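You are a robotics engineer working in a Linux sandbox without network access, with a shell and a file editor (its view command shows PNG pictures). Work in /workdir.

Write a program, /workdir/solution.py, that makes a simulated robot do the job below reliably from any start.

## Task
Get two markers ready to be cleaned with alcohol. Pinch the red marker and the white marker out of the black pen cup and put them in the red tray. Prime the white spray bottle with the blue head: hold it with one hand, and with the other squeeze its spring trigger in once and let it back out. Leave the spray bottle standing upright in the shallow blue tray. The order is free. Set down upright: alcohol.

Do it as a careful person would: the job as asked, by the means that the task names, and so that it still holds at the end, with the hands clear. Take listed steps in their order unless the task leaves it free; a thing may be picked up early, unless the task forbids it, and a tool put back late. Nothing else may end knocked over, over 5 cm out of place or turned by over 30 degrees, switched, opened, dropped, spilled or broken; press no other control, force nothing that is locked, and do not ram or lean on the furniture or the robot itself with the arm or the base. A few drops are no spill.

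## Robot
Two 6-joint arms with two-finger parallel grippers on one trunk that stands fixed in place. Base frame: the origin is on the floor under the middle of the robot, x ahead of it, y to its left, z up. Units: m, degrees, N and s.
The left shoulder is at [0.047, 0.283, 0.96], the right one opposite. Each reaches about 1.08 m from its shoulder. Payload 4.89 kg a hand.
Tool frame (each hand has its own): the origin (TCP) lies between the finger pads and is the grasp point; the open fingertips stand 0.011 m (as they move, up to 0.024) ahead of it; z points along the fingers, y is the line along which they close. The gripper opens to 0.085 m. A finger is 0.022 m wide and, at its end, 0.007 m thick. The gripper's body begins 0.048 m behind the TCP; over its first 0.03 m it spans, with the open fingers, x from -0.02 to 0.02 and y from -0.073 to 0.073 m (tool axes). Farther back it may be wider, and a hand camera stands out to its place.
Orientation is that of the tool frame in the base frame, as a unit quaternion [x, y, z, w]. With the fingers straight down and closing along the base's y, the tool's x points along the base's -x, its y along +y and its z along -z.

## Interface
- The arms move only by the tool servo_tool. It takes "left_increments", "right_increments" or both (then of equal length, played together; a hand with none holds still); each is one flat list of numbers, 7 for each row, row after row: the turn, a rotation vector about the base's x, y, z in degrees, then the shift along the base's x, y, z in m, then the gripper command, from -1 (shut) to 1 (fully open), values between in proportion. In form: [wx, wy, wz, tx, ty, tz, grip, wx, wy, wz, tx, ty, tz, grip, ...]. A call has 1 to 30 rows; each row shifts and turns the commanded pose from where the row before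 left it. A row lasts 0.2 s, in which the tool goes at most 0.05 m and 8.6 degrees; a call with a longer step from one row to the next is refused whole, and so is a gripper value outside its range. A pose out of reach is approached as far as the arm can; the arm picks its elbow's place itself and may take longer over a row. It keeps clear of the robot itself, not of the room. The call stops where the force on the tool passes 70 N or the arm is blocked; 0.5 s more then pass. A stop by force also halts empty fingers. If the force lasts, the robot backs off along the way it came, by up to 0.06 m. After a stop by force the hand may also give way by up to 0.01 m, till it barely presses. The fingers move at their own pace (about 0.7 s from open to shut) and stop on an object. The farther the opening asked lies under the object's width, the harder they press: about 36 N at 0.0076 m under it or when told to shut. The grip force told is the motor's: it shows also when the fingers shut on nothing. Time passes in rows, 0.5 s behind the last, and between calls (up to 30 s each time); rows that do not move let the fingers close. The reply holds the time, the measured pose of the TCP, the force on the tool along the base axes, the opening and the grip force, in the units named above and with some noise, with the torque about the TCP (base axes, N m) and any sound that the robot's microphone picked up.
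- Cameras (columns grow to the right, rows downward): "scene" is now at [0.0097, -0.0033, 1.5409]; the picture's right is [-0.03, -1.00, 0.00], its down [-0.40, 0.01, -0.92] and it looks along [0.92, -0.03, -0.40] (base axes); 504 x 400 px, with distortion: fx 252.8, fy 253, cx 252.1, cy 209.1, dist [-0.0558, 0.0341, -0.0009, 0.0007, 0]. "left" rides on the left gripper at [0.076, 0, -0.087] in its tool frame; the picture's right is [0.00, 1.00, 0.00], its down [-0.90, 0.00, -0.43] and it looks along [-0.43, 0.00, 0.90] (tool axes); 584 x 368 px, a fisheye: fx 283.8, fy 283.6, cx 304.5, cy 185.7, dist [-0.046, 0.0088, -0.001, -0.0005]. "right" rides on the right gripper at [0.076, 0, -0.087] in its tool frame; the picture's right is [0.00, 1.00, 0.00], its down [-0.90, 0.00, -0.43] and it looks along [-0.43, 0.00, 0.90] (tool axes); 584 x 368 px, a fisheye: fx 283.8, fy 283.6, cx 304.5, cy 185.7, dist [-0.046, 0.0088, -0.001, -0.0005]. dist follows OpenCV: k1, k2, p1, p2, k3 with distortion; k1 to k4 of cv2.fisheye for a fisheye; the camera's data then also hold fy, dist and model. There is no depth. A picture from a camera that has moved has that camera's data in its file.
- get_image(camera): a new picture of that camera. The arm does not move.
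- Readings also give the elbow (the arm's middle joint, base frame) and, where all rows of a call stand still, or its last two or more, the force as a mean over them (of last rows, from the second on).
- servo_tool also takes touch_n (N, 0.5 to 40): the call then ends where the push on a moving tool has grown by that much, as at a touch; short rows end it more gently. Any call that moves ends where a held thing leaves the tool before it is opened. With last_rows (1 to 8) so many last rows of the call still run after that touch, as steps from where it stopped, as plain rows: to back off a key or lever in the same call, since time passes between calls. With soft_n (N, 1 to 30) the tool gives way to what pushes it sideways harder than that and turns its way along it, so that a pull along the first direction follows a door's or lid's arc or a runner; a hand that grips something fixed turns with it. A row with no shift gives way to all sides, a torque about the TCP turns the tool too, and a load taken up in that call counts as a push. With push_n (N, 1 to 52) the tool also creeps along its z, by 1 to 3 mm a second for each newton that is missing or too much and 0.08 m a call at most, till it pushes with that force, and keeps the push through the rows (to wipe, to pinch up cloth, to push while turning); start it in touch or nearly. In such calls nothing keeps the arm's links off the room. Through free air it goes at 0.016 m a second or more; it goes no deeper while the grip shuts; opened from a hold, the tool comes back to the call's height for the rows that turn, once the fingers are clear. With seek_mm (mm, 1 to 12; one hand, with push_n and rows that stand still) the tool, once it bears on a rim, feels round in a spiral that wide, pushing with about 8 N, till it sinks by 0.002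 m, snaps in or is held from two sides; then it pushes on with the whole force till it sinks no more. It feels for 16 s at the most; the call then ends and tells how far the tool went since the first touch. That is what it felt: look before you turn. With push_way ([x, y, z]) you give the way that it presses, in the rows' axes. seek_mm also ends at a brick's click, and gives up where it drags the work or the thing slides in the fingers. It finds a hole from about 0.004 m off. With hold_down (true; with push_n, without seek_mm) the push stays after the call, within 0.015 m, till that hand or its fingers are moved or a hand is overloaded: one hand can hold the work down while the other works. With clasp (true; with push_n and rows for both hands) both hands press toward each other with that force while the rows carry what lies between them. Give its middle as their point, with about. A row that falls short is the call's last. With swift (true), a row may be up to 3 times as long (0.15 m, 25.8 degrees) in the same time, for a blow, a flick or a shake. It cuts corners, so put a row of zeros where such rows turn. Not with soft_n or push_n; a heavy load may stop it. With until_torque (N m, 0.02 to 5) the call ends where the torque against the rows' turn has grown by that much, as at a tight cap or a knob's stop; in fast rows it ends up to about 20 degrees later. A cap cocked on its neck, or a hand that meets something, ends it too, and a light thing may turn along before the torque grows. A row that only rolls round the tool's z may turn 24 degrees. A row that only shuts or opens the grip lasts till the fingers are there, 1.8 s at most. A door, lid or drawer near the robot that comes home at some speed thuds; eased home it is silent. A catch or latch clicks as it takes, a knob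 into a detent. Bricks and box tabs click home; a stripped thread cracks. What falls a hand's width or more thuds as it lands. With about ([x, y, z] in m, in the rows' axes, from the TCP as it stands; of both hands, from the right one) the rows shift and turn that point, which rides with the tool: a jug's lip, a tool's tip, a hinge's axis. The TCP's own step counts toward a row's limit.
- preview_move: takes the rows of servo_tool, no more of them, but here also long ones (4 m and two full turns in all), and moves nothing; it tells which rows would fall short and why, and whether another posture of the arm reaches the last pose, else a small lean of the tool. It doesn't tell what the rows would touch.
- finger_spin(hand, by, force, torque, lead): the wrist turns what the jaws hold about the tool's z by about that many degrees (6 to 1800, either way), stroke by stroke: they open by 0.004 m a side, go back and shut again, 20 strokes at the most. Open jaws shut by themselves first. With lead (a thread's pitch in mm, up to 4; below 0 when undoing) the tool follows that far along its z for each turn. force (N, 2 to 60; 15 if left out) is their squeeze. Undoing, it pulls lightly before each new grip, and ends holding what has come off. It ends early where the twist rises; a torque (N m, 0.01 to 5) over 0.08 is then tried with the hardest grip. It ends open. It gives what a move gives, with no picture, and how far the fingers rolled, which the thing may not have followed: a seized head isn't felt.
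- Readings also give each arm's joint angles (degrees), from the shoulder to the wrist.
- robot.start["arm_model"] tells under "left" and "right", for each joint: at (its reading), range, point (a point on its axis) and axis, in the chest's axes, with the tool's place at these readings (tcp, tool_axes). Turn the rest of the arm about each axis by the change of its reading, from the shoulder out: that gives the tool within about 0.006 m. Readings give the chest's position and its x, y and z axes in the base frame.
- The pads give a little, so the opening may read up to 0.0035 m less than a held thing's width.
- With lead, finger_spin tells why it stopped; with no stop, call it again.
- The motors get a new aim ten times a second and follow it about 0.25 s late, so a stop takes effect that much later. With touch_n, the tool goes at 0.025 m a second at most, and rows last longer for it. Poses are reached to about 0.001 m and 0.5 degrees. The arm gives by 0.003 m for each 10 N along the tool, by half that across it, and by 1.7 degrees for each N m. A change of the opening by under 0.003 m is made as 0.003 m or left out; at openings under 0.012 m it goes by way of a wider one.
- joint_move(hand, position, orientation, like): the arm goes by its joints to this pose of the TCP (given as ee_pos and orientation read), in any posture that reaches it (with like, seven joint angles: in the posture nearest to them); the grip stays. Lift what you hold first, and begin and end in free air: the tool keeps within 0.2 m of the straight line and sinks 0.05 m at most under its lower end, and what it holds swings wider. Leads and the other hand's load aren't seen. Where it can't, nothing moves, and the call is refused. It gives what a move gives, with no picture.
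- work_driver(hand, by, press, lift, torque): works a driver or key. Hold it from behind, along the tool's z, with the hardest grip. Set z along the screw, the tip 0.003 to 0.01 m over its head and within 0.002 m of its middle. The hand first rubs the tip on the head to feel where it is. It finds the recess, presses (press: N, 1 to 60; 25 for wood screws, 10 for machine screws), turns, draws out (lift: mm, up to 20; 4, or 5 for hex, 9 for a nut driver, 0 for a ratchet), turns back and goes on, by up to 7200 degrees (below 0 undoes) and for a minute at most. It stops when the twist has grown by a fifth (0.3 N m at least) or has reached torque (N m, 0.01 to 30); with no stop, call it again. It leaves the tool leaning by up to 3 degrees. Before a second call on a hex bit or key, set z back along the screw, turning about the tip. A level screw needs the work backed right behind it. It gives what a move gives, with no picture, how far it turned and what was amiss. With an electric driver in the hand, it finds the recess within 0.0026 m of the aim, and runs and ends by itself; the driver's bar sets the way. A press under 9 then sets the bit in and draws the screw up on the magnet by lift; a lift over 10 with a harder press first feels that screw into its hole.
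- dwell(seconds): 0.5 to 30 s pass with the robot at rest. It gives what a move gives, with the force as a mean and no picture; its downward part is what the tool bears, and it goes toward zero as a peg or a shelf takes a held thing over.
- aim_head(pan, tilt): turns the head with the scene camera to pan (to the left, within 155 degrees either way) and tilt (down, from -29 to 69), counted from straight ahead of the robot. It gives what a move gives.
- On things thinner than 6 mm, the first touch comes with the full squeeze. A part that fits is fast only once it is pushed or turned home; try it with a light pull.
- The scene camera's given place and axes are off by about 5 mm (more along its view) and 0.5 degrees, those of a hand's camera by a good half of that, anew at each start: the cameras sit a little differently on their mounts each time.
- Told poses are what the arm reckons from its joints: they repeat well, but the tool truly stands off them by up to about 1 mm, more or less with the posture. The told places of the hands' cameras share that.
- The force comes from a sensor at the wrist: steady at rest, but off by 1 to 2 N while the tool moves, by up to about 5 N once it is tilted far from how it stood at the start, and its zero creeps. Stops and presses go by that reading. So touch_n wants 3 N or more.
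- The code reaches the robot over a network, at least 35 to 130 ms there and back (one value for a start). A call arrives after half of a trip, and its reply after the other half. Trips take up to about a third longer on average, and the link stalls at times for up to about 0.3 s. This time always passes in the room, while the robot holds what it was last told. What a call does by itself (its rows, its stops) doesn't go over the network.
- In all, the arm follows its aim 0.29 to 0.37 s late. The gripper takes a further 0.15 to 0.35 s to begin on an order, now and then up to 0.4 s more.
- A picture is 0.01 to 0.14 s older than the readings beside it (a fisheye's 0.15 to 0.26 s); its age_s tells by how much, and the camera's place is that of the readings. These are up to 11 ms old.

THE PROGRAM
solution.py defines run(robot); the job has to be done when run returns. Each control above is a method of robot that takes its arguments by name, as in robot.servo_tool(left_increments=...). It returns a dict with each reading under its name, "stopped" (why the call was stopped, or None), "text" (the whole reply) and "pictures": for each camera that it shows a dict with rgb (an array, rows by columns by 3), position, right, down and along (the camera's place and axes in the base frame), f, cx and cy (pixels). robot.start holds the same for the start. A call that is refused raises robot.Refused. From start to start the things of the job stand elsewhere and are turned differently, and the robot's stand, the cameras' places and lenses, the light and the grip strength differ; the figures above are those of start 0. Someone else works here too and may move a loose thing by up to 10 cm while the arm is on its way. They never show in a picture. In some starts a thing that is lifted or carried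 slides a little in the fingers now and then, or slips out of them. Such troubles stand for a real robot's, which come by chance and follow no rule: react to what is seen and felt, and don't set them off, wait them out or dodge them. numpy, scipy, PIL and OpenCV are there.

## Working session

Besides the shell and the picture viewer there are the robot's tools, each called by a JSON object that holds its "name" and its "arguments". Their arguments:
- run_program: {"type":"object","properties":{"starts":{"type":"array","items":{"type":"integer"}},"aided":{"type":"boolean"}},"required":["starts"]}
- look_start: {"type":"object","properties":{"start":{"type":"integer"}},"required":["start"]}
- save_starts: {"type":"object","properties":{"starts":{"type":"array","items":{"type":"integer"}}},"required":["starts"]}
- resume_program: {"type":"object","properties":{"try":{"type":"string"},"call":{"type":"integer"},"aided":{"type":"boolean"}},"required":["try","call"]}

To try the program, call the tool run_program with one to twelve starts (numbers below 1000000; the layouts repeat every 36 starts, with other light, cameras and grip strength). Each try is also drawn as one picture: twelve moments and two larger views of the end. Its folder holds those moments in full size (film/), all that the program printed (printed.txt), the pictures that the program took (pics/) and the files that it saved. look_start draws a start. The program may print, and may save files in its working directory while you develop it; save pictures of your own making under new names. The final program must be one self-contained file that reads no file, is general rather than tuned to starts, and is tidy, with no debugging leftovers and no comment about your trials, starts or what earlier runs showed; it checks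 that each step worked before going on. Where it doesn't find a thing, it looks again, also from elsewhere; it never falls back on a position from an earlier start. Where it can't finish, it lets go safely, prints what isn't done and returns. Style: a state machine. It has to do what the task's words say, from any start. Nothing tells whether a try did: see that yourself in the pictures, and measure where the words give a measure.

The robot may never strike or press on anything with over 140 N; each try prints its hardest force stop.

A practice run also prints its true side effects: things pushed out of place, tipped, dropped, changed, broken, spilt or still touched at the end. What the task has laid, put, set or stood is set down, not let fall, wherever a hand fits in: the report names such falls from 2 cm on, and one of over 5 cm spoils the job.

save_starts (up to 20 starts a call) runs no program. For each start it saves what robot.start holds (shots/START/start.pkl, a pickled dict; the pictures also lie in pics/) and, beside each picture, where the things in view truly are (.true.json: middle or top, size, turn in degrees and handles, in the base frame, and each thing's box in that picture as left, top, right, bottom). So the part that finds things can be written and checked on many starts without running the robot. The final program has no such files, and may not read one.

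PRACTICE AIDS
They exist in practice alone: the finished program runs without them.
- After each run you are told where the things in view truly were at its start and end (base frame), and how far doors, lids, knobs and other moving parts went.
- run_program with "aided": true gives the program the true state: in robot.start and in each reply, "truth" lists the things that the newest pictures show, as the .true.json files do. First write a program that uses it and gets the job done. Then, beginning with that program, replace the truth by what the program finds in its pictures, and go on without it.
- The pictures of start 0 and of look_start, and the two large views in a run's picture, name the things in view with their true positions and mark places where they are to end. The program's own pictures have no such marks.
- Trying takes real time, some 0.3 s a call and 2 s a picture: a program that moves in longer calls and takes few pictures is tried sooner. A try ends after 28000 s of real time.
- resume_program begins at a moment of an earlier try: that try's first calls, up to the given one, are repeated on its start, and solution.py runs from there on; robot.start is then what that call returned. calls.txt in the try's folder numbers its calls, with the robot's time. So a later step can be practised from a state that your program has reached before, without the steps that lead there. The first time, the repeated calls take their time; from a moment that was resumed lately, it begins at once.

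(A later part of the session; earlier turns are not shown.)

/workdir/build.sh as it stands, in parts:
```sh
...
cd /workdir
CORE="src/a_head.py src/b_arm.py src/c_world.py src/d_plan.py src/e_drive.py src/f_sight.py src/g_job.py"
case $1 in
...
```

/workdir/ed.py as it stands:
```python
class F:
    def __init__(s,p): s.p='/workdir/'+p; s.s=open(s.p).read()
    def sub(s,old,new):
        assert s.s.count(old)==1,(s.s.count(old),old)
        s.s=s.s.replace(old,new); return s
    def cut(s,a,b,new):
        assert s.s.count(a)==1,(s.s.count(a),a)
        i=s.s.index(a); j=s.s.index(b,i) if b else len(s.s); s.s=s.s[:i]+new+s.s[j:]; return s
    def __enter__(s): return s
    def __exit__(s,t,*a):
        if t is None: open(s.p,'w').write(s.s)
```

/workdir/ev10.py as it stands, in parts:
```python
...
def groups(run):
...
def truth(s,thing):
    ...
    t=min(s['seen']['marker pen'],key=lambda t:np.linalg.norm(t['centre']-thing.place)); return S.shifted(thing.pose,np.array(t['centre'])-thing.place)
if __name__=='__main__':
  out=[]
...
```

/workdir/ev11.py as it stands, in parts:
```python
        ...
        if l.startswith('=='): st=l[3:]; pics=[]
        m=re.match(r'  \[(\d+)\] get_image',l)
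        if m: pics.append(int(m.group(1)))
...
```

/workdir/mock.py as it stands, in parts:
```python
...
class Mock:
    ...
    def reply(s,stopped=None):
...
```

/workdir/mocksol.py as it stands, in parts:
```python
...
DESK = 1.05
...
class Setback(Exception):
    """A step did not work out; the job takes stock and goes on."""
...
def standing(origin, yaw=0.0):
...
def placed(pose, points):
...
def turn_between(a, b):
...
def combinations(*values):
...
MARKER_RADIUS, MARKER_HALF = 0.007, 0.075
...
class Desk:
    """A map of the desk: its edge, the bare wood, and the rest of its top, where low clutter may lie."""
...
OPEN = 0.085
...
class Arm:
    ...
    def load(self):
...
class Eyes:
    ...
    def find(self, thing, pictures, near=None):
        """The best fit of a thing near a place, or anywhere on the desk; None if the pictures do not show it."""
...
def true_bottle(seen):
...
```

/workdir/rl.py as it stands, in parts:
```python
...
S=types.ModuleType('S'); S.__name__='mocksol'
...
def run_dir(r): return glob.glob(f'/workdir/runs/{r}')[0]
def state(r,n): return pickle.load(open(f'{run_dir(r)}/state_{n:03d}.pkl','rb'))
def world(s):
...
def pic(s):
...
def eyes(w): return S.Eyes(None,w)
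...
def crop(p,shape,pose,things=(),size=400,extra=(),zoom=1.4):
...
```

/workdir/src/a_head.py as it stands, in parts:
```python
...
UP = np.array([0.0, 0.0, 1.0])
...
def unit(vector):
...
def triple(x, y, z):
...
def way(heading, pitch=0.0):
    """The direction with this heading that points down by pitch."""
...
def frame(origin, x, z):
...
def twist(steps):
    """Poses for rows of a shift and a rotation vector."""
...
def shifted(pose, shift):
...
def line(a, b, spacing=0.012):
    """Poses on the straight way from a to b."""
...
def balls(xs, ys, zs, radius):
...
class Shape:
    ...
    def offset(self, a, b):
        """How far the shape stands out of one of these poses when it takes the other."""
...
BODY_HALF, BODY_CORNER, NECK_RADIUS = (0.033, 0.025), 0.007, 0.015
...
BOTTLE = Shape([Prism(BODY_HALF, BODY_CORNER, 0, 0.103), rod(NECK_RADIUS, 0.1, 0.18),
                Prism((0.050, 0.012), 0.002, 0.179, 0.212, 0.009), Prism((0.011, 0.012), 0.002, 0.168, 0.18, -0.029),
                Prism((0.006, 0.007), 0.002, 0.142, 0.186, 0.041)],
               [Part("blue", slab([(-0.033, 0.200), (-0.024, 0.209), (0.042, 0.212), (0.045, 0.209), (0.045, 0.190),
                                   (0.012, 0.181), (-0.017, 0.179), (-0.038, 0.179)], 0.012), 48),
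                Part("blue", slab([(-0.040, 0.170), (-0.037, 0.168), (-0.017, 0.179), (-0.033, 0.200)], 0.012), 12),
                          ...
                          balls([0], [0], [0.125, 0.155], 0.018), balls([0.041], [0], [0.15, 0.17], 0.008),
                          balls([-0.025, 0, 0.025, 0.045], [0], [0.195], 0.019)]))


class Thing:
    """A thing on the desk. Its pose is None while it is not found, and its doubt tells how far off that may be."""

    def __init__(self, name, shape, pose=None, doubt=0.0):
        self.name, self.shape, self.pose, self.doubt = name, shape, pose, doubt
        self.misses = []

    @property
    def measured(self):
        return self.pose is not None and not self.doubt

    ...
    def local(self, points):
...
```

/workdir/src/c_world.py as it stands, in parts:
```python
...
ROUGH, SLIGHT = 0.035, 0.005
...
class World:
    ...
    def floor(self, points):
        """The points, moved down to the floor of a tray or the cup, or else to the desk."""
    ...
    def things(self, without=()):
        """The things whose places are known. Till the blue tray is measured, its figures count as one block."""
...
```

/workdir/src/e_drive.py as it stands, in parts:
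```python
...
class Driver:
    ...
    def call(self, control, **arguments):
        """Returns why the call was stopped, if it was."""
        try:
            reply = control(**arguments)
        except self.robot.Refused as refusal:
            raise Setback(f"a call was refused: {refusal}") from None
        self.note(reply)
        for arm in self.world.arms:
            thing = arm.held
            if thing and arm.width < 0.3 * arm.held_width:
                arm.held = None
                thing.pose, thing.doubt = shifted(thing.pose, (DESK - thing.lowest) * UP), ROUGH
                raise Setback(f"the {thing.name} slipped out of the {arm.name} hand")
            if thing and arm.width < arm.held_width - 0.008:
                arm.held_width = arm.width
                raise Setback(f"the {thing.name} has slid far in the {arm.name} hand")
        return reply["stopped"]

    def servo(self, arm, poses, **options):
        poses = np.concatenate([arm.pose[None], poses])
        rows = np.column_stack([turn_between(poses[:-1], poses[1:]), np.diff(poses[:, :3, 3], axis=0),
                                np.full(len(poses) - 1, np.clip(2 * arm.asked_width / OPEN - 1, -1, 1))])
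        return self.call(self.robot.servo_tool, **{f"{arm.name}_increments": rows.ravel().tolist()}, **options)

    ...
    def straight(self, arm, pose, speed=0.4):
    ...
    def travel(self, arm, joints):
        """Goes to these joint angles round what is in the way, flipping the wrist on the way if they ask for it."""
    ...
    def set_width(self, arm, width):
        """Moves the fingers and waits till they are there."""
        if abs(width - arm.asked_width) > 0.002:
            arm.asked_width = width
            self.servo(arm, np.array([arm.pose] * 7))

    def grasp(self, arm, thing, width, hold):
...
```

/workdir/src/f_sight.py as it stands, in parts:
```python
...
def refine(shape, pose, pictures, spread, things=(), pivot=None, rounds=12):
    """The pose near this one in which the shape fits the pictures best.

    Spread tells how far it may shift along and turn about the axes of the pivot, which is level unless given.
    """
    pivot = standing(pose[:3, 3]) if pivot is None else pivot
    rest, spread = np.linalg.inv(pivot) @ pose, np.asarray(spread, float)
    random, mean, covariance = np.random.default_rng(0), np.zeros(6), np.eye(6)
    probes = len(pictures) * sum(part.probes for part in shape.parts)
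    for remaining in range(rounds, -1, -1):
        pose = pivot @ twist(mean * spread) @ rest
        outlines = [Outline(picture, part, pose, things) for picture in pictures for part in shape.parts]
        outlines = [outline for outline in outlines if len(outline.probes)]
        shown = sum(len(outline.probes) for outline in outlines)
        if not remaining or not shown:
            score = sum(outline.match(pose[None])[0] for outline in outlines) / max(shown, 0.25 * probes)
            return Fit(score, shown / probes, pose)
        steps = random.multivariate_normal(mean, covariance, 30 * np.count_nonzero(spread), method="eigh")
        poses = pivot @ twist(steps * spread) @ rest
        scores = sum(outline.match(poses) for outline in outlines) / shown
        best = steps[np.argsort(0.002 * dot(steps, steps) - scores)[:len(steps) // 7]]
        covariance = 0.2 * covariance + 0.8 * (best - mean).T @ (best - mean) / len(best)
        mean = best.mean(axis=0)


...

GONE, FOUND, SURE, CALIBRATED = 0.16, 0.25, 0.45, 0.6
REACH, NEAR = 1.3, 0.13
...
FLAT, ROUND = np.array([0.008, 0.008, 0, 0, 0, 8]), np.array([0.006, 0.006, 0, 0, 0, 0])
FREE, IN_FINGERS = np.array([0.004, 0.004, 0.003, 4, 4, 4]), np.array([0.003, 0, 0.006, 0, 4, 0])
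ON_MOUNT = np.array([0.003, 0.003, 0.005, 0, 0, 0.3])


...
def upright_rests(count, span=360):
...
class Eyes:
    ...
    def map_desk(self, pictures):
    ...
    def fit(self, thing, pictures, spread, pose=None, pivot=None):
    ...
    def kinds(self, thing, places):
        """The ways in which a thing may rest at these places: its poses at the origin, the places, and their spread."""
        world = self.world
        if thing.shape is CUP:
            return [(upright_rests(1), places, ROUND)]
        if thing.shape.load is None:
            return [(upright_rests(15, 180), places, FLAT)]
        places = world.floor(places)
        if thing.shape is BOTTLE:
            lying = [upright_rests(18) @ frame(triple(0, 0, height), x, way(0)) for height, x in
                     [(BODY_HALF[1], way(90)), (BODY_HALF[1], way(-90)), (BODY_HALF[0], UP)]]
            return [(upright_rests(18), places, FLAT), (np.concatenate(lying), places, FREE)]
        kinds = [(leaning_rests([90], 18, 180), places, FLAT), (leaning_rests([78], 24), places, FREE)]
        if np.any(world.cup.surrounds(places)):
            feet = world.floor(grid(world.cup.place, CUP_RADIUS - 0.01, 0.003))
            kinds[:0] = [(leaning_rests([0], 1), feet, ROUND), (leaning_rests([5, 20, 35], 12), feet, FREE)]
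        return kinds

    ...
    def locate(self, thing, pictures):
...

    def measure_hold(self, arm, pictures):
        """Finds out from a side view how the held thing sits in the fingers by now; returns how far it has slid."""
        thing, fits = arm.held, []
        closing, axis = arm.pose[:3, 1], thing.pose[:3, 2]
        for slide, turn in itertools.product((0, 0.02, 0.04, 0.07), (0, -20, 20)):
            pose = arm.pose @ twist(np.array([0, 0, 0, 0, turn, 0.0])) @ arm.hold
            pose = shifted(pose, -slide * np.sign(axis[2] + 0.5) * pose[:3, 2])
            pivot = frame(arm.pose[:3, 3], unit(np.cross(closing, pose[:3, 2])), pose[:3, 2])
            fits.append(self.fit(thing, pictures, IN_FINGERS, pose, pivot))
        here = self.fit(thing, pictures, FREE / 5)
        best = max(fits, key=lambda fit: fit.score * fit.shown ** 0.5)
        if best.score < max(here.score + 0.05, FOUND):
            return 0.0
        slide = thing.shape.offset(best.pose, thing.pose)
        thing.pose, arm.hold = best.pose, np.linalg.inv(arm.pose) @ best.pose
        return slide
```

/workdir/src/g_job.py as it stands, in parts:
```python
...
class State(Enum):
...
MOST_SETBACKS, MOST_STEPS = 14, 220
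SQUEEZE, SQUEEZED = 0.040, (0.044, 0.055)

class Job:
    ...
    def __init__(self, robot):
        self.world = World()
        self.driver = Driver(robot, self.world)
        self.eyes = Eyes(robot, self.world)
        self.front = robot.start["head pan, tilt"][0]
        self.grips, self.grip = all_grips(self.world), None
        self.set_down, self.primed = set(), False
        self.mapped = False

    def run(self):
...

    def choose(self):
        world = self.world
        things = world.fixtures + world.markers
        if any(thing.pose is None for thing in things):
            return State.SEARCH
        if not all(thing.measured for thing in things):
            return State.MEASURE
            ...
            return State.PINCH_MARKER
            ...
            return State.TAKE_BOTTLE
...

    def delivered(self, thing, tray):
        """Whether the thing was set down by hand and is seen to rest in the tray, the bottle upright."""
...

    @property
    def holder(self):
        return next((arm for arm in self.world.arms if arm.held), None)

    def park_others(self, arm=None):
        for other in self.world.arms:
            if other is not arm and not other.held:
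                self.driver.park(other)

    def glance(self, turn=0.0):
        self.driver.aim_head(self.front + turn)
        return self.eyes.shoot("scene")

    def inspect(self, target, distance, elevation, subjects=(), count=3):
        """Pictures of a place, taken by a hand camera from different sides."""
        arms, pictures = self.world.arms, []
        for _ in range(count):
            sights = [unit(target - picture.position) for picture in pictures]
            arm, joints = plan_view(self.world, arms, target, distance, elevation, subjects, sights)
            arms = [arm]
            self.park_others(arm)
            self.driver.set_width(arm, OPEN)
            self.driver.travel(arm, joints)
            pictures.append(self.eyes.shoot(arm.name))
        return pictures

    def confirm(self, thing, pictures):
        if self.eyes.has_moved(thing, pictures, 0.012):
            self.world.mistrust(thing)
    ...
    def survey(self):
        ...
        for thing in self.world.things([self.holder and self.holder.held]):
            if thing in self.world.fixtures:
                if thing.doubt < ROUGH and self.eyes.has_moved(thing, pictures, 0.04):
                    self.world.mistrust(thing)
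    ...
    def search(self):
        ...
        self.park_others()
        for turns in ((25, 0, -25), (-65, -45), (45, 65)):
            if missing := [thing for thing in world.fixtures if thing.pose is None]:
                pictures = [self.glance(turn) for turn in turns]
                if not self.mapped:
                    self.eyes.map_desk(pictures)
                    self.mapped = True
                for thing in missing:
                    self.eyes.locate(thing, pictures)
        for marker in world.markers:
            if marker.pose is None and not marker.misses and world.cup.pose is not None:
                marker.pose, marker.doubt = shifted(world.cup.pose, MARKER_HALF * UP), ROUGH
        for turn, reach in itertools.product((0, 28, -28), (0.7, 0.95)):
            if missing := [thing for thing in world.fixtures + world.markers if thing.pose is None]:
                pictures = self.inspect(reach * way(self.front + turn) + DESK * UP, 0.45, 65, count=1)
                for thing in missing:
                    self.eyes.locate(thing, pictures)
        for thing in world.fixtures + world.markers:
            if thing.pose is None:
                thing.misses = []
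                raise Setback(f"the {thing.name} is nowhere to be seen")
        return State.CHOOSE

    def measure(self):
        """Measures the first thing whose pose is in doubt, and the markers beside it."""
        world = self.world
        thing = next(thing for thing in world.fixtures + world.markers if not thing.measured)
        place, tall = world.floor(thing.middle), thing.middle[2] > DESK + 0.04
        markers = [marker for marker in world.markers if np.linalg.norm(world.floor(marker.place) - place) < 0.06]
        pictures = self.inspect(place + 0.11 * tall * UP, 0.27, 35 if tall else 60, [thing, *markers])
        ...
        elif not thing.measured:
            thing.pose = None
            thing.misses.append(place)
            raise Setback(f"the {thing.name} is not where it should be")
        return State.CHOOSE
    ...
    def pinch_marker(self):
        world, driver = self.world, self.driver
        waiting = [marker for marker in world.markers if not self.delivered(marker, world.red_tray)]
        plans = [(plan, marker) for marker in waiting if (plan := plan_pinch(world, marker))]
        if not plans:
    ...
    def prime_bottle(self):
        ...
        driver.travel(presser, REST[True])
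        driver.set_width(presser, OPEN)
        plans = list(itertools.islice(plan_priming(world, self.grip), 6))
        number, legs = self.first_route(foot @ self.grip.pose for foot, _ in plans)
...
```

```bash
cd /workdir && cp -r src src_v2 && cat > t.py <<'E'
from ed import F
with F('src/f_sight.py') as f:
    f.sub("""FREE, IN_FINGERS = np.array([0.004, 0.004, 0.003, 4, 4, 4]), np.array([0.003, 0, 0.006, 0, 4, 0])
ON_MOUNT = np.array([0.003, 0.003, 0.005, 0, 0, 0.3])
""","""FREE, ON_MOUNT = np.array([0.004, 0.004, 0.003, 4, 4, 4]), np.array([0.003, 0.003, 0.005, 0, 0, 0.3])
SLIDING, SWINGING = np.array([0.001, 0.001, 0.006, 1, 1, 1]), np.array([0.003, 0.001, 0.006, 1, 4, 1])
""")
    f.sub("""            lying = [upright_rests(18) @ frame(triple(0, 0, height), x, way(0)) for height, x in
                     [(BODY_HALF[1], way(90)), (BODY_HALF[1], way(-90)), (BODY_HALF[0], UP)]]
            return [(upright_rests(18), places, FLAT), (np.concatenate(lying), places, FREE)]
""","""            lying = np.concatenate([upright_rests(18) @ rest for rest in BOTTLE_LYING])
            return [(upright_rests(18), places, FLAT), (lying, places, FREE)]
""")
    f.cut("    def measure_hold(",None,'''    def fit_hold(self, arm, pictures, turns, spread):
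        """The best fit of the held thing, were it to have slid down along itself and turned about the closing line."""
        fits = []
        for slide, turn in itertools.product((0, 0.02, 0.04, 0.07), turns):
            pose = arm.pose @ twist(np.array([0, 0, 0, 0, turn, 0.0])) @ arm.hold
            pose = shifted(pose, -slide * np.sign(pose[2, 2] + 0.5) * pose[:3, 2])
            pivot = frame(arm.pose[:3, 3], unit(np.cross(arm.pose[:3, 1], pose[:3, 2])), pose[:3, 2])
            fits.append(self.fit(arm.held, pictures, spread, pose, pivot))
        return max(fits, key=lambda fit: fit.score * fit.shown ** 0.5)

    def measure_hold(self, arm, pictures):
        """Finds out from side views how the held thing sits in the fingers by now; returns how far it has slid."""
        thing, before = arm.held, arm.held.pose
        here = self.fit(thing, pictures, FREE / 4)
        slid, swung = self.fit_hold(arm, pictures, [0], SLIDING), self.fit_hold(arm, pictures, [0, -20, 20], SWINGING)
        gain = 0.1 if thing.shape is BOTTLE else 0.05
        if swung.score > max(here.score + gain, slid.score + gain, FOUND):
            thing.pose = swung.pose
        elif slid.score > max(here.score + gain, FOUND):
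            thing.pose = shifted(before, thing.local(slid.pose[:3, 3])[2] * before[:3, 2])
        arm.hold = np.linalg.inv(arm.pose) @ thing.pose
        return thing.shape.offset(thing.pose, before)
''')
with F('src/a_head.py') as f:
    f.sub("""

class Thing:""","""# The bottle may lie on either side, on its back or on its nozzle.
BOTTLE_LYING = [frame(triple(0, 0, BODY_HALF[1]), way(side), way(0)) for side in (90, -90)]
BOTTLE_LYING += [frame(triple(0, 0, BODY_HALF[0]), way(0, side - rise), way(0, -rise)) for side, rise in ((-90, 2.4), (90, 7.4))]


class Thing:""")
E
python3 t.py; cat > ev13.py <<'E'
from rl import *
import sys, os
from ev10 import groups, truth
out=[]
for run in sorted(glob.glob('runs/012_*'))[int(sys.argv[1])::2]:
    r=os.path.basename(run)
    for ns,l in groups(run):
        ss=[state(r,n) for n in ns]; P=[pic(s) for s in ss]
        for slide in (0,0.015,0.03):
            w=world(ss[-1]); a=next(a for a in w.arms if a.held); th=a.held; t=truth(ss[-1],th)
            if th.shape.offset(t,th.pose)>0.012 and slide: continue
            th.pose=S.shifted(th.pose,slide*th.pose[:3,2]); a.hold=np.linalg.inv(a.pose)@th.pose; e0=th.shape.offset(t,th.pose)
            e=eyes(w); fits=[]; f0=e.fit; hs=[]; h0=e.fit_hold
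            e.fit=lambda *x,**k: fits.append(f0(*x,**k)) or fits[-1]
            e.fit_hold=lambda *x,**k: hs.append(h0(*x,**k)) or hs[-1]
            d=e.measure_hold(a,P)
            out.append(dict(r=r,n=ns[-1],what=th.name,k=len(P),slide=slide,e0=e0,d=d,e=th.shape.offset(t,th.pose),here=fits[0].score,slid=hs[0].score,swung=hs[1].score,eslid=th.shape.offset(t,hs[0].pose)))
pickle.dump(out,open(f'R{sys.argv[1]}.pkl','wb'))
E
cat > pr.py <<'E'
import pickle,numpy as np
R=pickle.load(open('R0.pkl','rb'))+pickle.load(open('R1.pkl','rb'))
for what in ('spray bottle','white marker','red marker'):
  for k in (1,3):
    for s in (0,.015,.03):
        X=[x for x in R if x['what']==what and x['k']==k and x['slide']==s and (s or x['e0']<.012)]
        if X:
            print(what,k,s,'gain',sorted(int(100*(x['slid']-x['here'])) for x in X),'swing+',sorted(int(100*(x['swung']-max(x['slid'],x['here']))) for x in X)[-3:]); print('     err',sorted(int(1000*x['e']) for x in X))
print([(x['r'],x['n'],x['what'],int(1000*x['e0']),int(1000*x['e'])) for x in R if x['slide']==0 and x['e0']>=.012])
E
export OMP_NUM_THREADS=1; (python3 ev13.py 0 & python3 ev13.py 1; wait); python3 pr.py
```

```text
spray bottle 1 0 gain [0, 0, 0, 0, 0, 0, 0, 0, 0, 1] swing+ [0, 0, 0]
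     err [1, 1, 1, 2, 2, 2, 2, 3, 3, 4]
spray bottle 1 0.015 gain [27, 43, 45, 45, 46, 48, 49, 49, 52, 52] swing+ [0, 0, 0]
     err [1, 1, 1, 1, 2, 2, 3, 3, 4, 4]
spray bottle 1 0.03 gain [53, 57, 57, 58, 58, 58, 59, 60, 62, 64] swing+ [0, 0, 0]
     err [1, 1, 1, 1, 2, 2, 3, 3, 4, 4]
spray bottle 3 0 gain [0, 0, 0, 0, 0, 0, 0, 0, 0, 1, 1, 1, 1, 1, 1, 1, 1, 1, 2, 2, 2, 2, 3] swing+ [1, 1, 1]
     err [1, 1, 1, 1, 2, 2, 2, 3, 3, 4, 4, 4, 4, 5, 6, 6, 6, 7, 7, 8, 8, 8, 9]
spray bottle 3 0.015 gain [12, 14, 17, 17, 19, 24, 24, 25, 26, 27, 27, 28, 29, 29, 29, 31, 32, 33, 33, 34, 37, 37, 41] swing+ [1, 1, 1]
     err [1, 1, 2, 2, 2, 2, 3, 3, 3, 4, 4, 4, 5, 6, 6, 6, 7, 7, 8, 8, 8, 8, 9]
spray bottle 3 0.03 gain [28, 33, 34, 36, 40, 41, 41, 41, 42, 42, 42, 42, 43, 45, 46, 46, 46, 47, 50, 51, 52, 52, 53] swing+ [1, 1, 1]
     err [1, 1, 2, 2, 2, 2, 3, 3, 3, 4, 4, 4, 5, 6, 6, 6, 7, 7, 8, 8, 8, 8, 9]
white marker 3 0 gain [0, 0, 0, 0, 0, 0, 0, 0, 0, 0, 1, 2] swing+ [0, 1, 3]
     err [0, 0, 0, 0, 1, 1, 1, 1, 1, 2, 2, 3]
white marker 3 0.015 gain [7, 7, 8, 8, 9, 9, 11, 11, 13, 13, 14, 16] swing+ [0, 1, 1]
     err [0, 0, 0, 1, 1, 2, 2, 2, 2, 3, 4, 4]
white marker 3 0.03 gain [11, 11, 11, 13, 14, 15, 18, 19, 20, 21, 22, 24] swing+ [0, 1, 2]
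     err [0, 0, 1, 1, 1, 2, 2, 2, 2, 3, 3, 4]
red marker 3 0 gain [0, 0, 0, 0, 0, 0, 0, 0, 0, 1, 1] swing+ [0, 0, 0]
     err [1, 1, 1, 1, 1, 2, 2, 3, 3, 4, 5]
red marker 3 0.015 gain [6, 6, 7, 8, 9, 9, 10, 10, 11, 11, 14] swing+ [0, 1, 1]
     err [1, 1, 2, 2, 3, 3, 3, 3, 4, 5, 5]
red marker 3 0.03 gain [10, 12, 13, 14, 15, 16, 20, 21, 21, 21, 23] swing+ [0, 0, 0]
     err [1, 1, 2, 2, 3, 3, 3, 4, 4, 5, 5]
[('012_start55', 167, 'spray bottle', 99, 6), ('012_start47', 118, 'spray bottle', 15, 8), ('012_start49', 152, 'spray bottle', 27, 3)]
```

```bash
cd /workdir && cat > t.py <<'E'
from ed import F
with F('src/f_sight.py') as f:
    f.sub("""        gain = 0.1 if thing.shape is BOTTLE else 0.05
        if swung.score > max(here.score + gain, slid.score + gain, FOUND):""","""        if swung.score > max(here.score + BETTER, slid.score + BETTER, FOUND):""")
    f.sub("here.score + gain, FOUND","here.score + BETTER, FOUND")
    f.sub("GONE, FOUND, SURE, CALIBRATED = 0.16, 0.25, 0.45, 0.6","BETTER, GONE, FOUND, SURE, CALIBRATED = 0.05, 0.16, 0.25, 0.45, 0.6")
with F('src/e_drive.py') as f:
    f.sub("""            if thing and arm.width < 0.3 * arm.held_width:
""","""            if thing and (arm.width < 0.3 * arm.held_width or f"({arm.name} hand): the held thing left" in reply["text"]):
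""")
    f.sub("""    def servo(self, arm, poses, **options):
        poses = np.concatenate([arm.pose[None], poses])
        rows = np.column_stack([turn_between(poses[:-1], poses[1:]), np.diff(poses[:, :3, 3], axis=0),
                                np.full(len(poses) - 1, np.clip(2 * arm.asked_width / OPEN - 1, -1, 1))])
""","""    def servo(self, arm, poses, widths=None, **options):
        widths = np.full(len(poses), arm.asked_width) if widths is None else widths
        poses, arm.asked_width = np.concatenate([arm.pose[None], poses]), widths[-1]
        rows = np.column_stack([turn_between(poses[:-1], poses[1:]), np.diff(poses[:, :3, 3], axis=0),
                                np.clip(2 * widths / OPEN - 1, -1, 1)])
""")
    f.sub("""            arm.asked_width = width
            self.servo(arm, np.array([arm.pose] * 7))
""","""            self.servo(arm, np.array([arm.pose] * 7), np.full(7, width))

    def open_toward(self, arm, direction, travel):
        \"\"\"Opens the hand so that at first only the finger on this side moves, by travel.\"\"\"
        steps = 0.003 * np.arange(7)
        shifts = np.clip(steps - 0.003, 0, travel)[:, None] / 2 * direction
        self.servo(arm, shifted(arm.pose, shifts), np.minimum(arm.width + steps, OPEN))
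        self.set_width(arm, OPEN)
""")
with F('src/g_job.py') as f:
    f.sub("""            driver.set_width(presser, OPEN)
        driver.straight(presser, backed""","""            driver.open_toward(presser, bottle.pose[:3, 0], TRIGGER_TRAVEL)
        driver.straight(presser, backed""")
    f.sub("SQUEEZE, SQUEEZED = 0.040, (0.044, 0.055)","SQUEEZE, SQUEEZED, TRIGGER_TRAVEL = 0.040, (0.044, 0.055), 0.011")
    f.sub("""        self.set_down, self.primed = set(), False
""","""        self.set_down, self.primed = set(), False
        self.missed = []
""")
    f.cut("    def choose(self):","    def delivered(",'''    @property
    def wanted(self):
        """The things of the job, but for those that two whole searches have not found."""
        return [thing for thing in self.world.fixtures + self.world.markers if self.missed.count(thing) < 2]

    @property
    def missing(self):
        return [thing for thing in self.wanted if thing.pose is None]

    @property
    def waiting(self):
        """The markers that are still to be laid in the red tray."""
        return [marker for marker in self.world.markers if marker.measured and not self.delivered(marker, self.world.red_tray)]

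    def choose(self):
        world = self.world
        if self.missing:
            return State.SEARCH
        if not all(thing.measured for thing in self.wanted):
            return State.MEASURE
        if self.waiting and world.cup.measured and world.red_tray.measured:
            return State.PINCH_MARKER
        if world.bottle.measured and world.blue_tray.measured:
            if not (self.primed and self.delivered(world.bottle, world.blue_tray)):
                return State.TAKE_BOTTLE
        return State.FINISH

''')
    f.cut("        for turns in ((25","    def measure(self)",'''        for turns in ((25, 0, -25), (-65, -45), (45, 65)):
            if missing := [thing for thing in self.missing if thing in world.fixtures]:
                pictures = [self.glance(turn) for turn in turns]
                if not self.mapped:
                    self.eyes.map_desk(pictures)
                    self.mapped = True
                for thing in missing:
                    self.eyes.locate(thing, pictures)
        for marker in world.markers:
            if marker in self.missing and not marker.misses and world.cup.pose is not None:
                marker.pose, marker.doubt = shifted(world.cup.pose, MARKER_HALF * UP), ROUGH
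        turn, reach = combinations([0, 28, -28], [0.7, 0.95])
        places = reach[:, None] * way(self.front + turn) + DESK * UP
        if last_seen := [thing.misses[0] for thing in self.missing if thing.misses]:
            places = places[np.argsort(cdist(places, last_seen).min(axis=1))]
        for place in places:
            if self.missing:
                pictures = self.inspect(place, 0.45, 65, count=1)
                for thing in self.missing:
                    self.eyes.locate(thing, pictures)
        if missing := self.missing:
            self.missed += missing
            for thing in missing:
                thing.misses = []
            raise Setback("nowhere to be seen: " + ", ".join(f"the {thing.name}" for thing in missing))
        return State.CHOOSE

''')
    f.sub("""        thing = next(thing for thing in world.fixtures + world.markers if not thing.measured)
""","""        thing = next(thing for thing in self.wanted if not thing.measured)
""")
    f.sub("""[marker for marker in world.markers if np.linalg.norm(world.floor(marker.place) - place) < 0.06]""",
          """[marker for marker in world.things() if marker in world.markers and np.linalg.norm(world.floor(marker.place) - place) < 0.06]""")
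    f.sub("""            thing.pose = None
            thing.misses.append(place)
""","""            thing.misses.append(world.floor(thing.place))
            thing.pose = None
""")
    f.sub("""        world, driver = self.world, self.driver
        waiting = [marker for marker in world.markers if not self.delivered(marker, world.red_tray)]
""","""        world, driver, waiting = self.world, self.driver, self.waiting
""")
    f.sub("""            if thing in self.world.fixtures:
                if thing.doubt < ROUGH""","""            if thing in self.world.fixtures:
                if thing.doubt < ROUGH""")
E
python3 t.py; grep -n "left the tool" runs/012_start18/log.txt | cut -c1-50; grep -h -o ".\{80\}left the tool.\{200\}" runs/012_start18/log.txt runs/012_start20/log.txt runs/011_start2/log.txt| tail -4
```

```text
279:  [144] servo_tool t=407.3 [('r', 19)] L[0.547
283:   LAST t: 407.3 / left_ee_pos: [0.5474, 0.411
```

```bash
cd /workdir && sed -n 283p runs/012_start18/log.txt | grep -o "stopped.*" | cut -c1-400; sed -n 279p runs/012_start18/log.txt | cut -c120-300; sed -n 282,420p runs/012_start18/log.txt | grep -v "^  \[\|cpu\|LAST\|^        " | cut -c1-170 | head -50
```

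```text
stopped in row 18 (right hand): the held thing left the tool; the commanded pose is now the measured one
ed in row 18 (right hand): the held thing left the tool
SETBACK the spray bottle has slid far in the right hand
== recover
== survey
SETBACK the spray bottle slipped out of the right hand
== recover
== survey
  * locate spray bottle [0.595, -0.271, 1.054] z[0.0, 0.0, 1.0] y154 0.35/1.00 ERR [-133, 221, -28] off 328
  * locate blue tray [0.651, -0.245, 1.05] z[0.0, 0.0, 1.0] y156 0.89/1.00 ERR [5, -7, 0] off 9
== choose
== measure
  * measure spray bottle [0.595, -0.271, 1.054] z[0.0, 0.0, 1.0] y154 - ERR [-133, 221, -28] off 328
SETBACK the spray bottle is not where it should be
== recover
== survey
  * locate blue tray [0.651, -0.245, 1.05] z[0.0, 0.0, 1.0] y156 0.88/1.00 ERR [5, -7, 0] off 8
== choose
== search
  * locate spray bottle [0.585, 0.985, 1.05] z[0.0, 0.0, 1.0] y-104 0.27/0.33 ERR [-143, 1477, -32] off 1457
== choose
== measure
  * measure spray bottle [0.585, 0.985, 1.05] z[0.0, 0.0, 1.0] y-104 - ERR [-143, 1477, -32] off 1457
SETBACK the spray bottle is not where it should be
== recover
== survey
  * locate blue tray [0.651, -0.245, 1.05] z[0.0, 0.0, 1.0] y156 0.88/1.00 ERR [5, -7, 0] off 9
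== choose
== search
  * locate spray bottle [0.83, -0.423, 1.076] z[0.94, -0.33, -0.02] y-109 0.37/0.67 ERR [102, 69, -6] off 168
== choose
== measure
  * measure spray bottle [0.727, -0.491, 1.083] z[0.89, 0.44, 0.12] y-174 0.25/0.95 ERR [-1, 0, 1] off 27
== choose
== measure
  * measure spray bottle [0.735, -0.499, 1.073] z[0.84, 0.51, 0.2] y120 0.33/0.98 ERR [7, -7, -9] off 59
== choose
== measure
  * measure blue tray [0.646, -0.236, 1.05] z[0.0, 0.0, 1.0] y156 0.63/0.97 ERR [0, 2, 0] off 2
  * measure figure [0.683, -0.254, 1.054] z[0.0, 0.0, 1.0] y0 0.40/1.00 ERR [0, 0, 0] off 2
  * measure figure [0.59, -0.213, 1.054] z[0.0, 0.0, 1.0] y0 0.41/1.00 ERR [-1, 1, 0] off 3
== choose
== take_bottle
  * moved? spray bottle False 0.19/1.00 d3
```

```bash
cd /workdir && grep -E "get_image|^==|\* " runs/012_start18/log.txt | sed -n '/\[142\]/,$p' | grep -v "choose\|recover" | cut -c1-40 | tr '\n' ' ' | sed 's/get_image//g; s/  */ /g' | cut -c1-1800; cat > t2.py <<'E'
from rl import *
import sys,time
r='012_start18'
def test(ns,near=False):
    ss=[state(r,n) for n in ns]; w=world(ss[-1]); d=np.load(run_dir(r)+'/desk.npz'); w.desk=S.Desk(d['top'],d['bare']); P=[pic(s) for s in ss]; e=eyes(w)
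    T=S.true_bottle(ss[-1]['seen']); t=time.time()
    f=e.find(w.bottle,P,T[:3,3]+[0.02,0.01,0] if near else None)
    print(ns,f and (round(f.score,2),round(f.shown,2),f.pose[:3,3],f.pose[:3,2],f.pose[:3,0],round(S.BOTTLE.offset(f.pose,T),3)),'true fit',e.fit(w.bottle,P,S.FREE/4,T)[:2],round(time.time()-t))
    return P,T,f
if __name__=='__main__':
    for a in sys.argv[1:]:
        ns=[int(x) for x in a.rstrip('n').split(',')]; test(ns,a.endswith('n'))
E
```

```text
 [142] right * hold slide 0 here 0.52 best-off 7 di == survey == survey [150] scene * locate spray bottle [0.595, -0.271, * locate blue tray [0.651, -0.245, 1.0 == measure [154] right [158] right [160] right * measure spray bottle [0.595, -0.271, == survey [164] scene * locate blue tray [0.651, -0.245, 1.0 == search [166] scene [168] scene [170] scene * locate spray bottle [0.585, 0.985, 1 == measure [172] left [174] left [177] left * measure spray bottle [0.585, 0.985, == survey [181] scene * locate blue tray [0.651, -0.245, 1.0 == search [183] scene [185] scene [187] scene * locate spray bottle [0.83, -0.423, 1 == measure [189] right [192] right [197] right * measure spray bottle [0.727, -0.491, == measure [199] right [201] right [203] right * measure spray bottle [0.735, -0.499, == measure [205] right [207] right [209] right * measure blue tray [0.646, -0.236, 1. * measure figure [0.683, -0.254, 1.054 * measure figure [0.59, -0.213, 1.054] == take_bottle [211] right * moved? spray bottle False 0.19/1.00 == survey [218] scene * locate spray bottle [0.735, -0.499, == measure [220] right [222] right [224] right * measure spray bottle [0.735, -0.499, == survey [227] scene == search [229] scene [231] scene [233] scene * locate spray bottle [1.151, -0.337, == measure [235] right [238] right [241] right * measure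 spray bottle [1.151, -0.337, == survey [244] scene == search [246] scene [248] scene [250] scene * locate spray bottle none [252] scene [254] scene * locate spray bottle [1.079, -0.284, == measure [256] right [258] right [260] right * measure spray bottle [1.079, -0.284, == survey [263] scene == search [265] scene [267] scene [269] scene * locate spray bottle none [271] scene [273] scene * locate spray bottle [1.079, -0.283, == measure [275] right [278] right [281]
```

```bash
cd /workdir && python3 t2.py 150 164 166,168,170 189,192,197n 199,201,203n; cat > t3.py <<'E'
from t2 import *
ims=[]
for ns in ([150],[189,192,197],[199,201,203]):
    ss=[state(r,n) for n in ns]; T=S.true_bottle(ss[-1]['seen'])
    for s in ss: ims.append(crop(pic(s),S.BOTTLE,T,size=330,zoom=1.25))
ims.append(cv2.resize(raw(state(r,150)),(330,330)))
cv2.imwrite('v/a.png',np.vstack([np.hstack(ims[:4]),np.hstack(ims[4:])])[...,::-1])
E
python3 t3.py
```

```text
[150] (np.float32(0.35), 1.0, array([ 0.595, -0.271,  1.054]), array([0., 0., 1.]), array([-0.898,  0.44 ,  0.   ]), np.float64(0.328)) true fit (np.float32(0.49782366), 1.0) 2
[164] (np.float32(0.35), 1.0, array([ 0.595, -0.271,  1.054]), array([0., 0., 1.]), array([-0.895,  0.446,  0.   ]), np.float64(0.328)) true fit (np.float32(0.49353072), 1.0) 2
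[166, 168, 170] (np.float32(0.4), 0.67, array([ 0.75 , -0.5  ,  1.082]), array([0.87 , 0.471, 0.147]), array([-0.089, -0.143,  0.986]), np.float64(0.028)) true fit (np.float32(0.4604316), 0.6666666666666666) 6
[189, 192, 197] None true fit (np.float32(0.44465554), 0.9455128205128205) 3
[199, 201, 203] (np.float32(0.3), 0.98, array([ 0.734, -0.495,  1.078]), array([0.911, 0.402, 0.09 ]), array([ 0.404, -0.915, -0.004]), np.float64(0.07)) true fit (np.float32(0.5051434), 0.9807692307692307) 3
```

View /workdir/v/a.png

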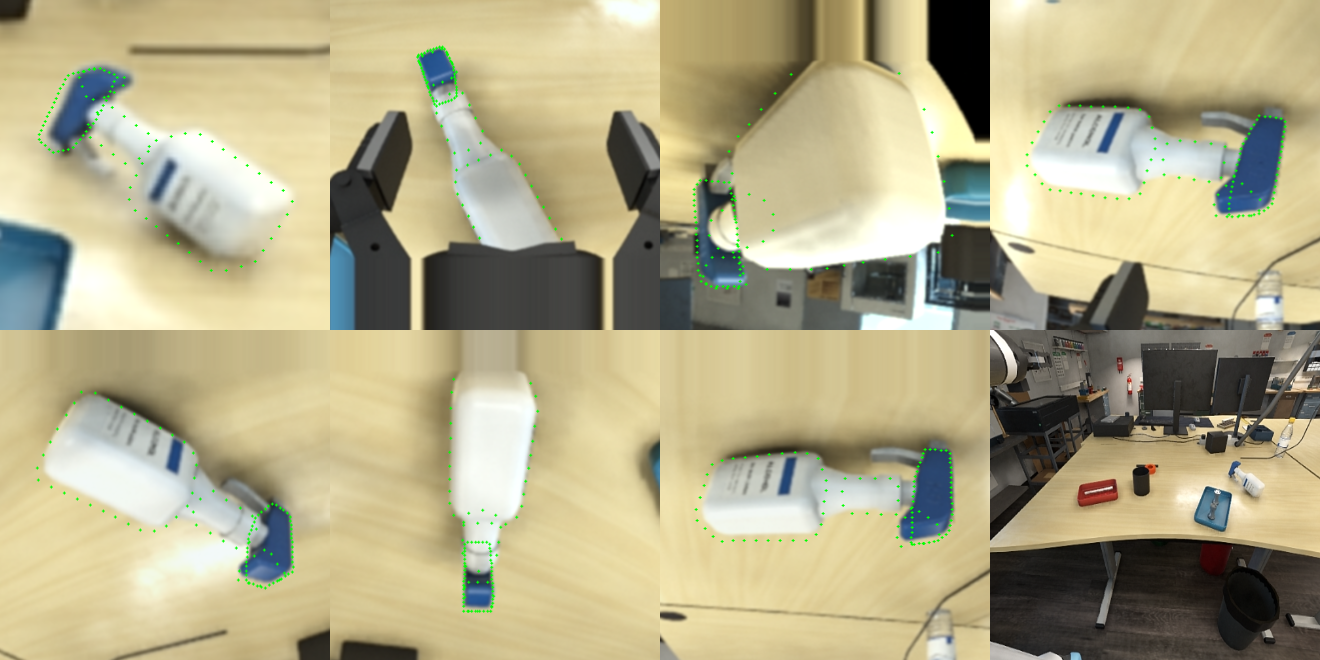

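```bash
cd /workdir && cat > t.py <<'E'
from ed import F
with F('src/f_sight.py') as f:
    f.sub("""            lying = np.concatenate([upright_rests(18) @ rest for rest in BOTTLE_LYING])
            return [(upright_rests(18), places, FLAT), (lying, places, FREE)]
""","""            lying = [upright_rests(45) @ rest for rest in BOTTLE_LYING]
            return [(rests, places, FLAT) for rests in (upright_rests(18), *lying)] + [(np.vstack(lying)[::2], places, FREE)]
""")
    f.sub("pivot = standing(pose[:3, 3]) if pivot is None else pivot","pivot = standing(placed(pose, shape.corners).mean(axis=0)) if pivot is None else pivot")
E
python3 t.py; python3 t2.py 150 164 166,168,170 189,192,197n 199,201,203n 220,222,224n
```

```text
[150] (np.float32(0.39), 1.0, array([ 0.776, -0.511,  1.075]), array([0.944, 0.33 , 0.   ]), array([ 0.33 , -0.944,  0.   ]), np.float64(0.118)) true fit (np.float32(0.4436717), 1.0) 5
[164] (np.float32(0.39), 1.0, array([ 0.776, -0.511,  1.075]), array([0.944, 0.33 , 0.   ]), array([ 0.33 , -0.944,  0.   ]), np.float64(0.119)) true fit (np.float32(0.4400969), 1.0) 5
[166, 168, 170] (np.float32(0.38), 0.67, array([ 0.773, -0.512,  1.075]), array([0.934, 0.357, 0.   ]), array([ 0.357, -0.934,  0.   ]), np.float64(0.112)) true fit (np.float32(0.4142679), 0.6666666666666666) 18
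[189, 192, 197] None true fit (np.float32(0.4404356), 0.9455128205128205) 7
[199, 201, 203] (np.float32(0.28), 0.98, array([ 0.729, -0.492,  1.083]), array([0.891, 0.452, 0.042]), array([-0.037, -0.019,  0.999]), np.float64(0.023)) true fit (np.float32(0.49159598), 0.9807692307692307) 8
[220, 222, 224] None true fit (np.float32(0.33330232), 0.967948717948718) 8
```

```bash
cd /workdir && cat > t.py <<'E'
from ed import F
with F('src/a_head.py') as f:
    f.sub("balls([-0.025, 0, 0.025, 0.045], [0], [0.195], 0.019)","balls([-0.022, 0, 0.022, 0.042], [0], [0.196], 0.018)")
E
python3 t.py; python3 t2.py 150 164 166,168,170 189,192,197n 199,201,203n 220,222,224n; python3 -c "
from rl import *
for r in S.BOTTLE_LYING: print((S.placed(r,S.BOTTLE.load[:,:3])[:,2]-S.BOTTLE.load[:,3]).min(), S.placed(r,S.BOTTLE.corners)[:,2].min())
print(S.true_bottle(state('012_start18',203)['seen']))"
```

```text
[150] (np.float32(0.52), 1.0, array([ 0.735, -0.502,  1.083]), array([0.89 , 0.436, 0.129]), array([ 0.116,  0.057, -0.992]), np.float64(0.014)) true fit (np.float32(0.4436717), 1.0) 4
[164] (np.float32(0.51), 1.0, array([ 0.735, -0.502,  1.083]), array([0.891, 0.435, 0.129]), array([ 0.116,  0.056, -0.992]), np.float64(0.015)) true fit (np.float32(0.4400969), 1.0) 4
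[166, 168, 170] (np.float32(0.48), 0.67, array([ 0.734, -0.501,  1.083]), array([0.898, 0.421, 0.129]), array([ 0.117,  0.055, -0.992]), np.float64(0.017)) true fit (np.float32(0.4142679), 0.6666666666666666) 13
[189, 192, 197] (np.float32(0.42), 0.95, array([ 0.726, -0.49 ,  1.083]), array([0.89 , 0.437, 0.129]), array([ 0.116,  0.057, -0.992]), np.float64(0.003)) true fit (np.float32(0.4404356), 0.9455128205128205) 7
[199, 201, 203] (np.float32(0.44), 0.98, array([ 0.728, -0.491,  1.083]), array([0.887, 0.443, 0.129]), array([ 0.115,  0.058, -0.992]), np.float64(0.002)) true fit (np.float32(0.49159598), 0.9807692307692307) 8
[220, 222, 224] (np.float32(0.3), 0.97, array([ 0.727, -0.494,  1.083]), array([0.896, 0.425, 0.129]), array([ 0.116,  0.055, -0.992]), np.float64(0.002)) true fit (np.float32(0.33330232), 0.967948717948718) 8
-0.0019999999999999983 8.618161583403422e-05
-0.0019999999999999983 8.618161583403422e-05
-0.0014781944174244877 -0.00044369229655086967
-0.0014062518908874895 -0.002429768558032827
[[ 0.124 -0.449  0.885  0.728]
 [ 0.062  0.893  0.445 -0.492]
 [-0.99  -0.     0.138  1.082]
 [ 0.     0.     0.     1.   ]]
```

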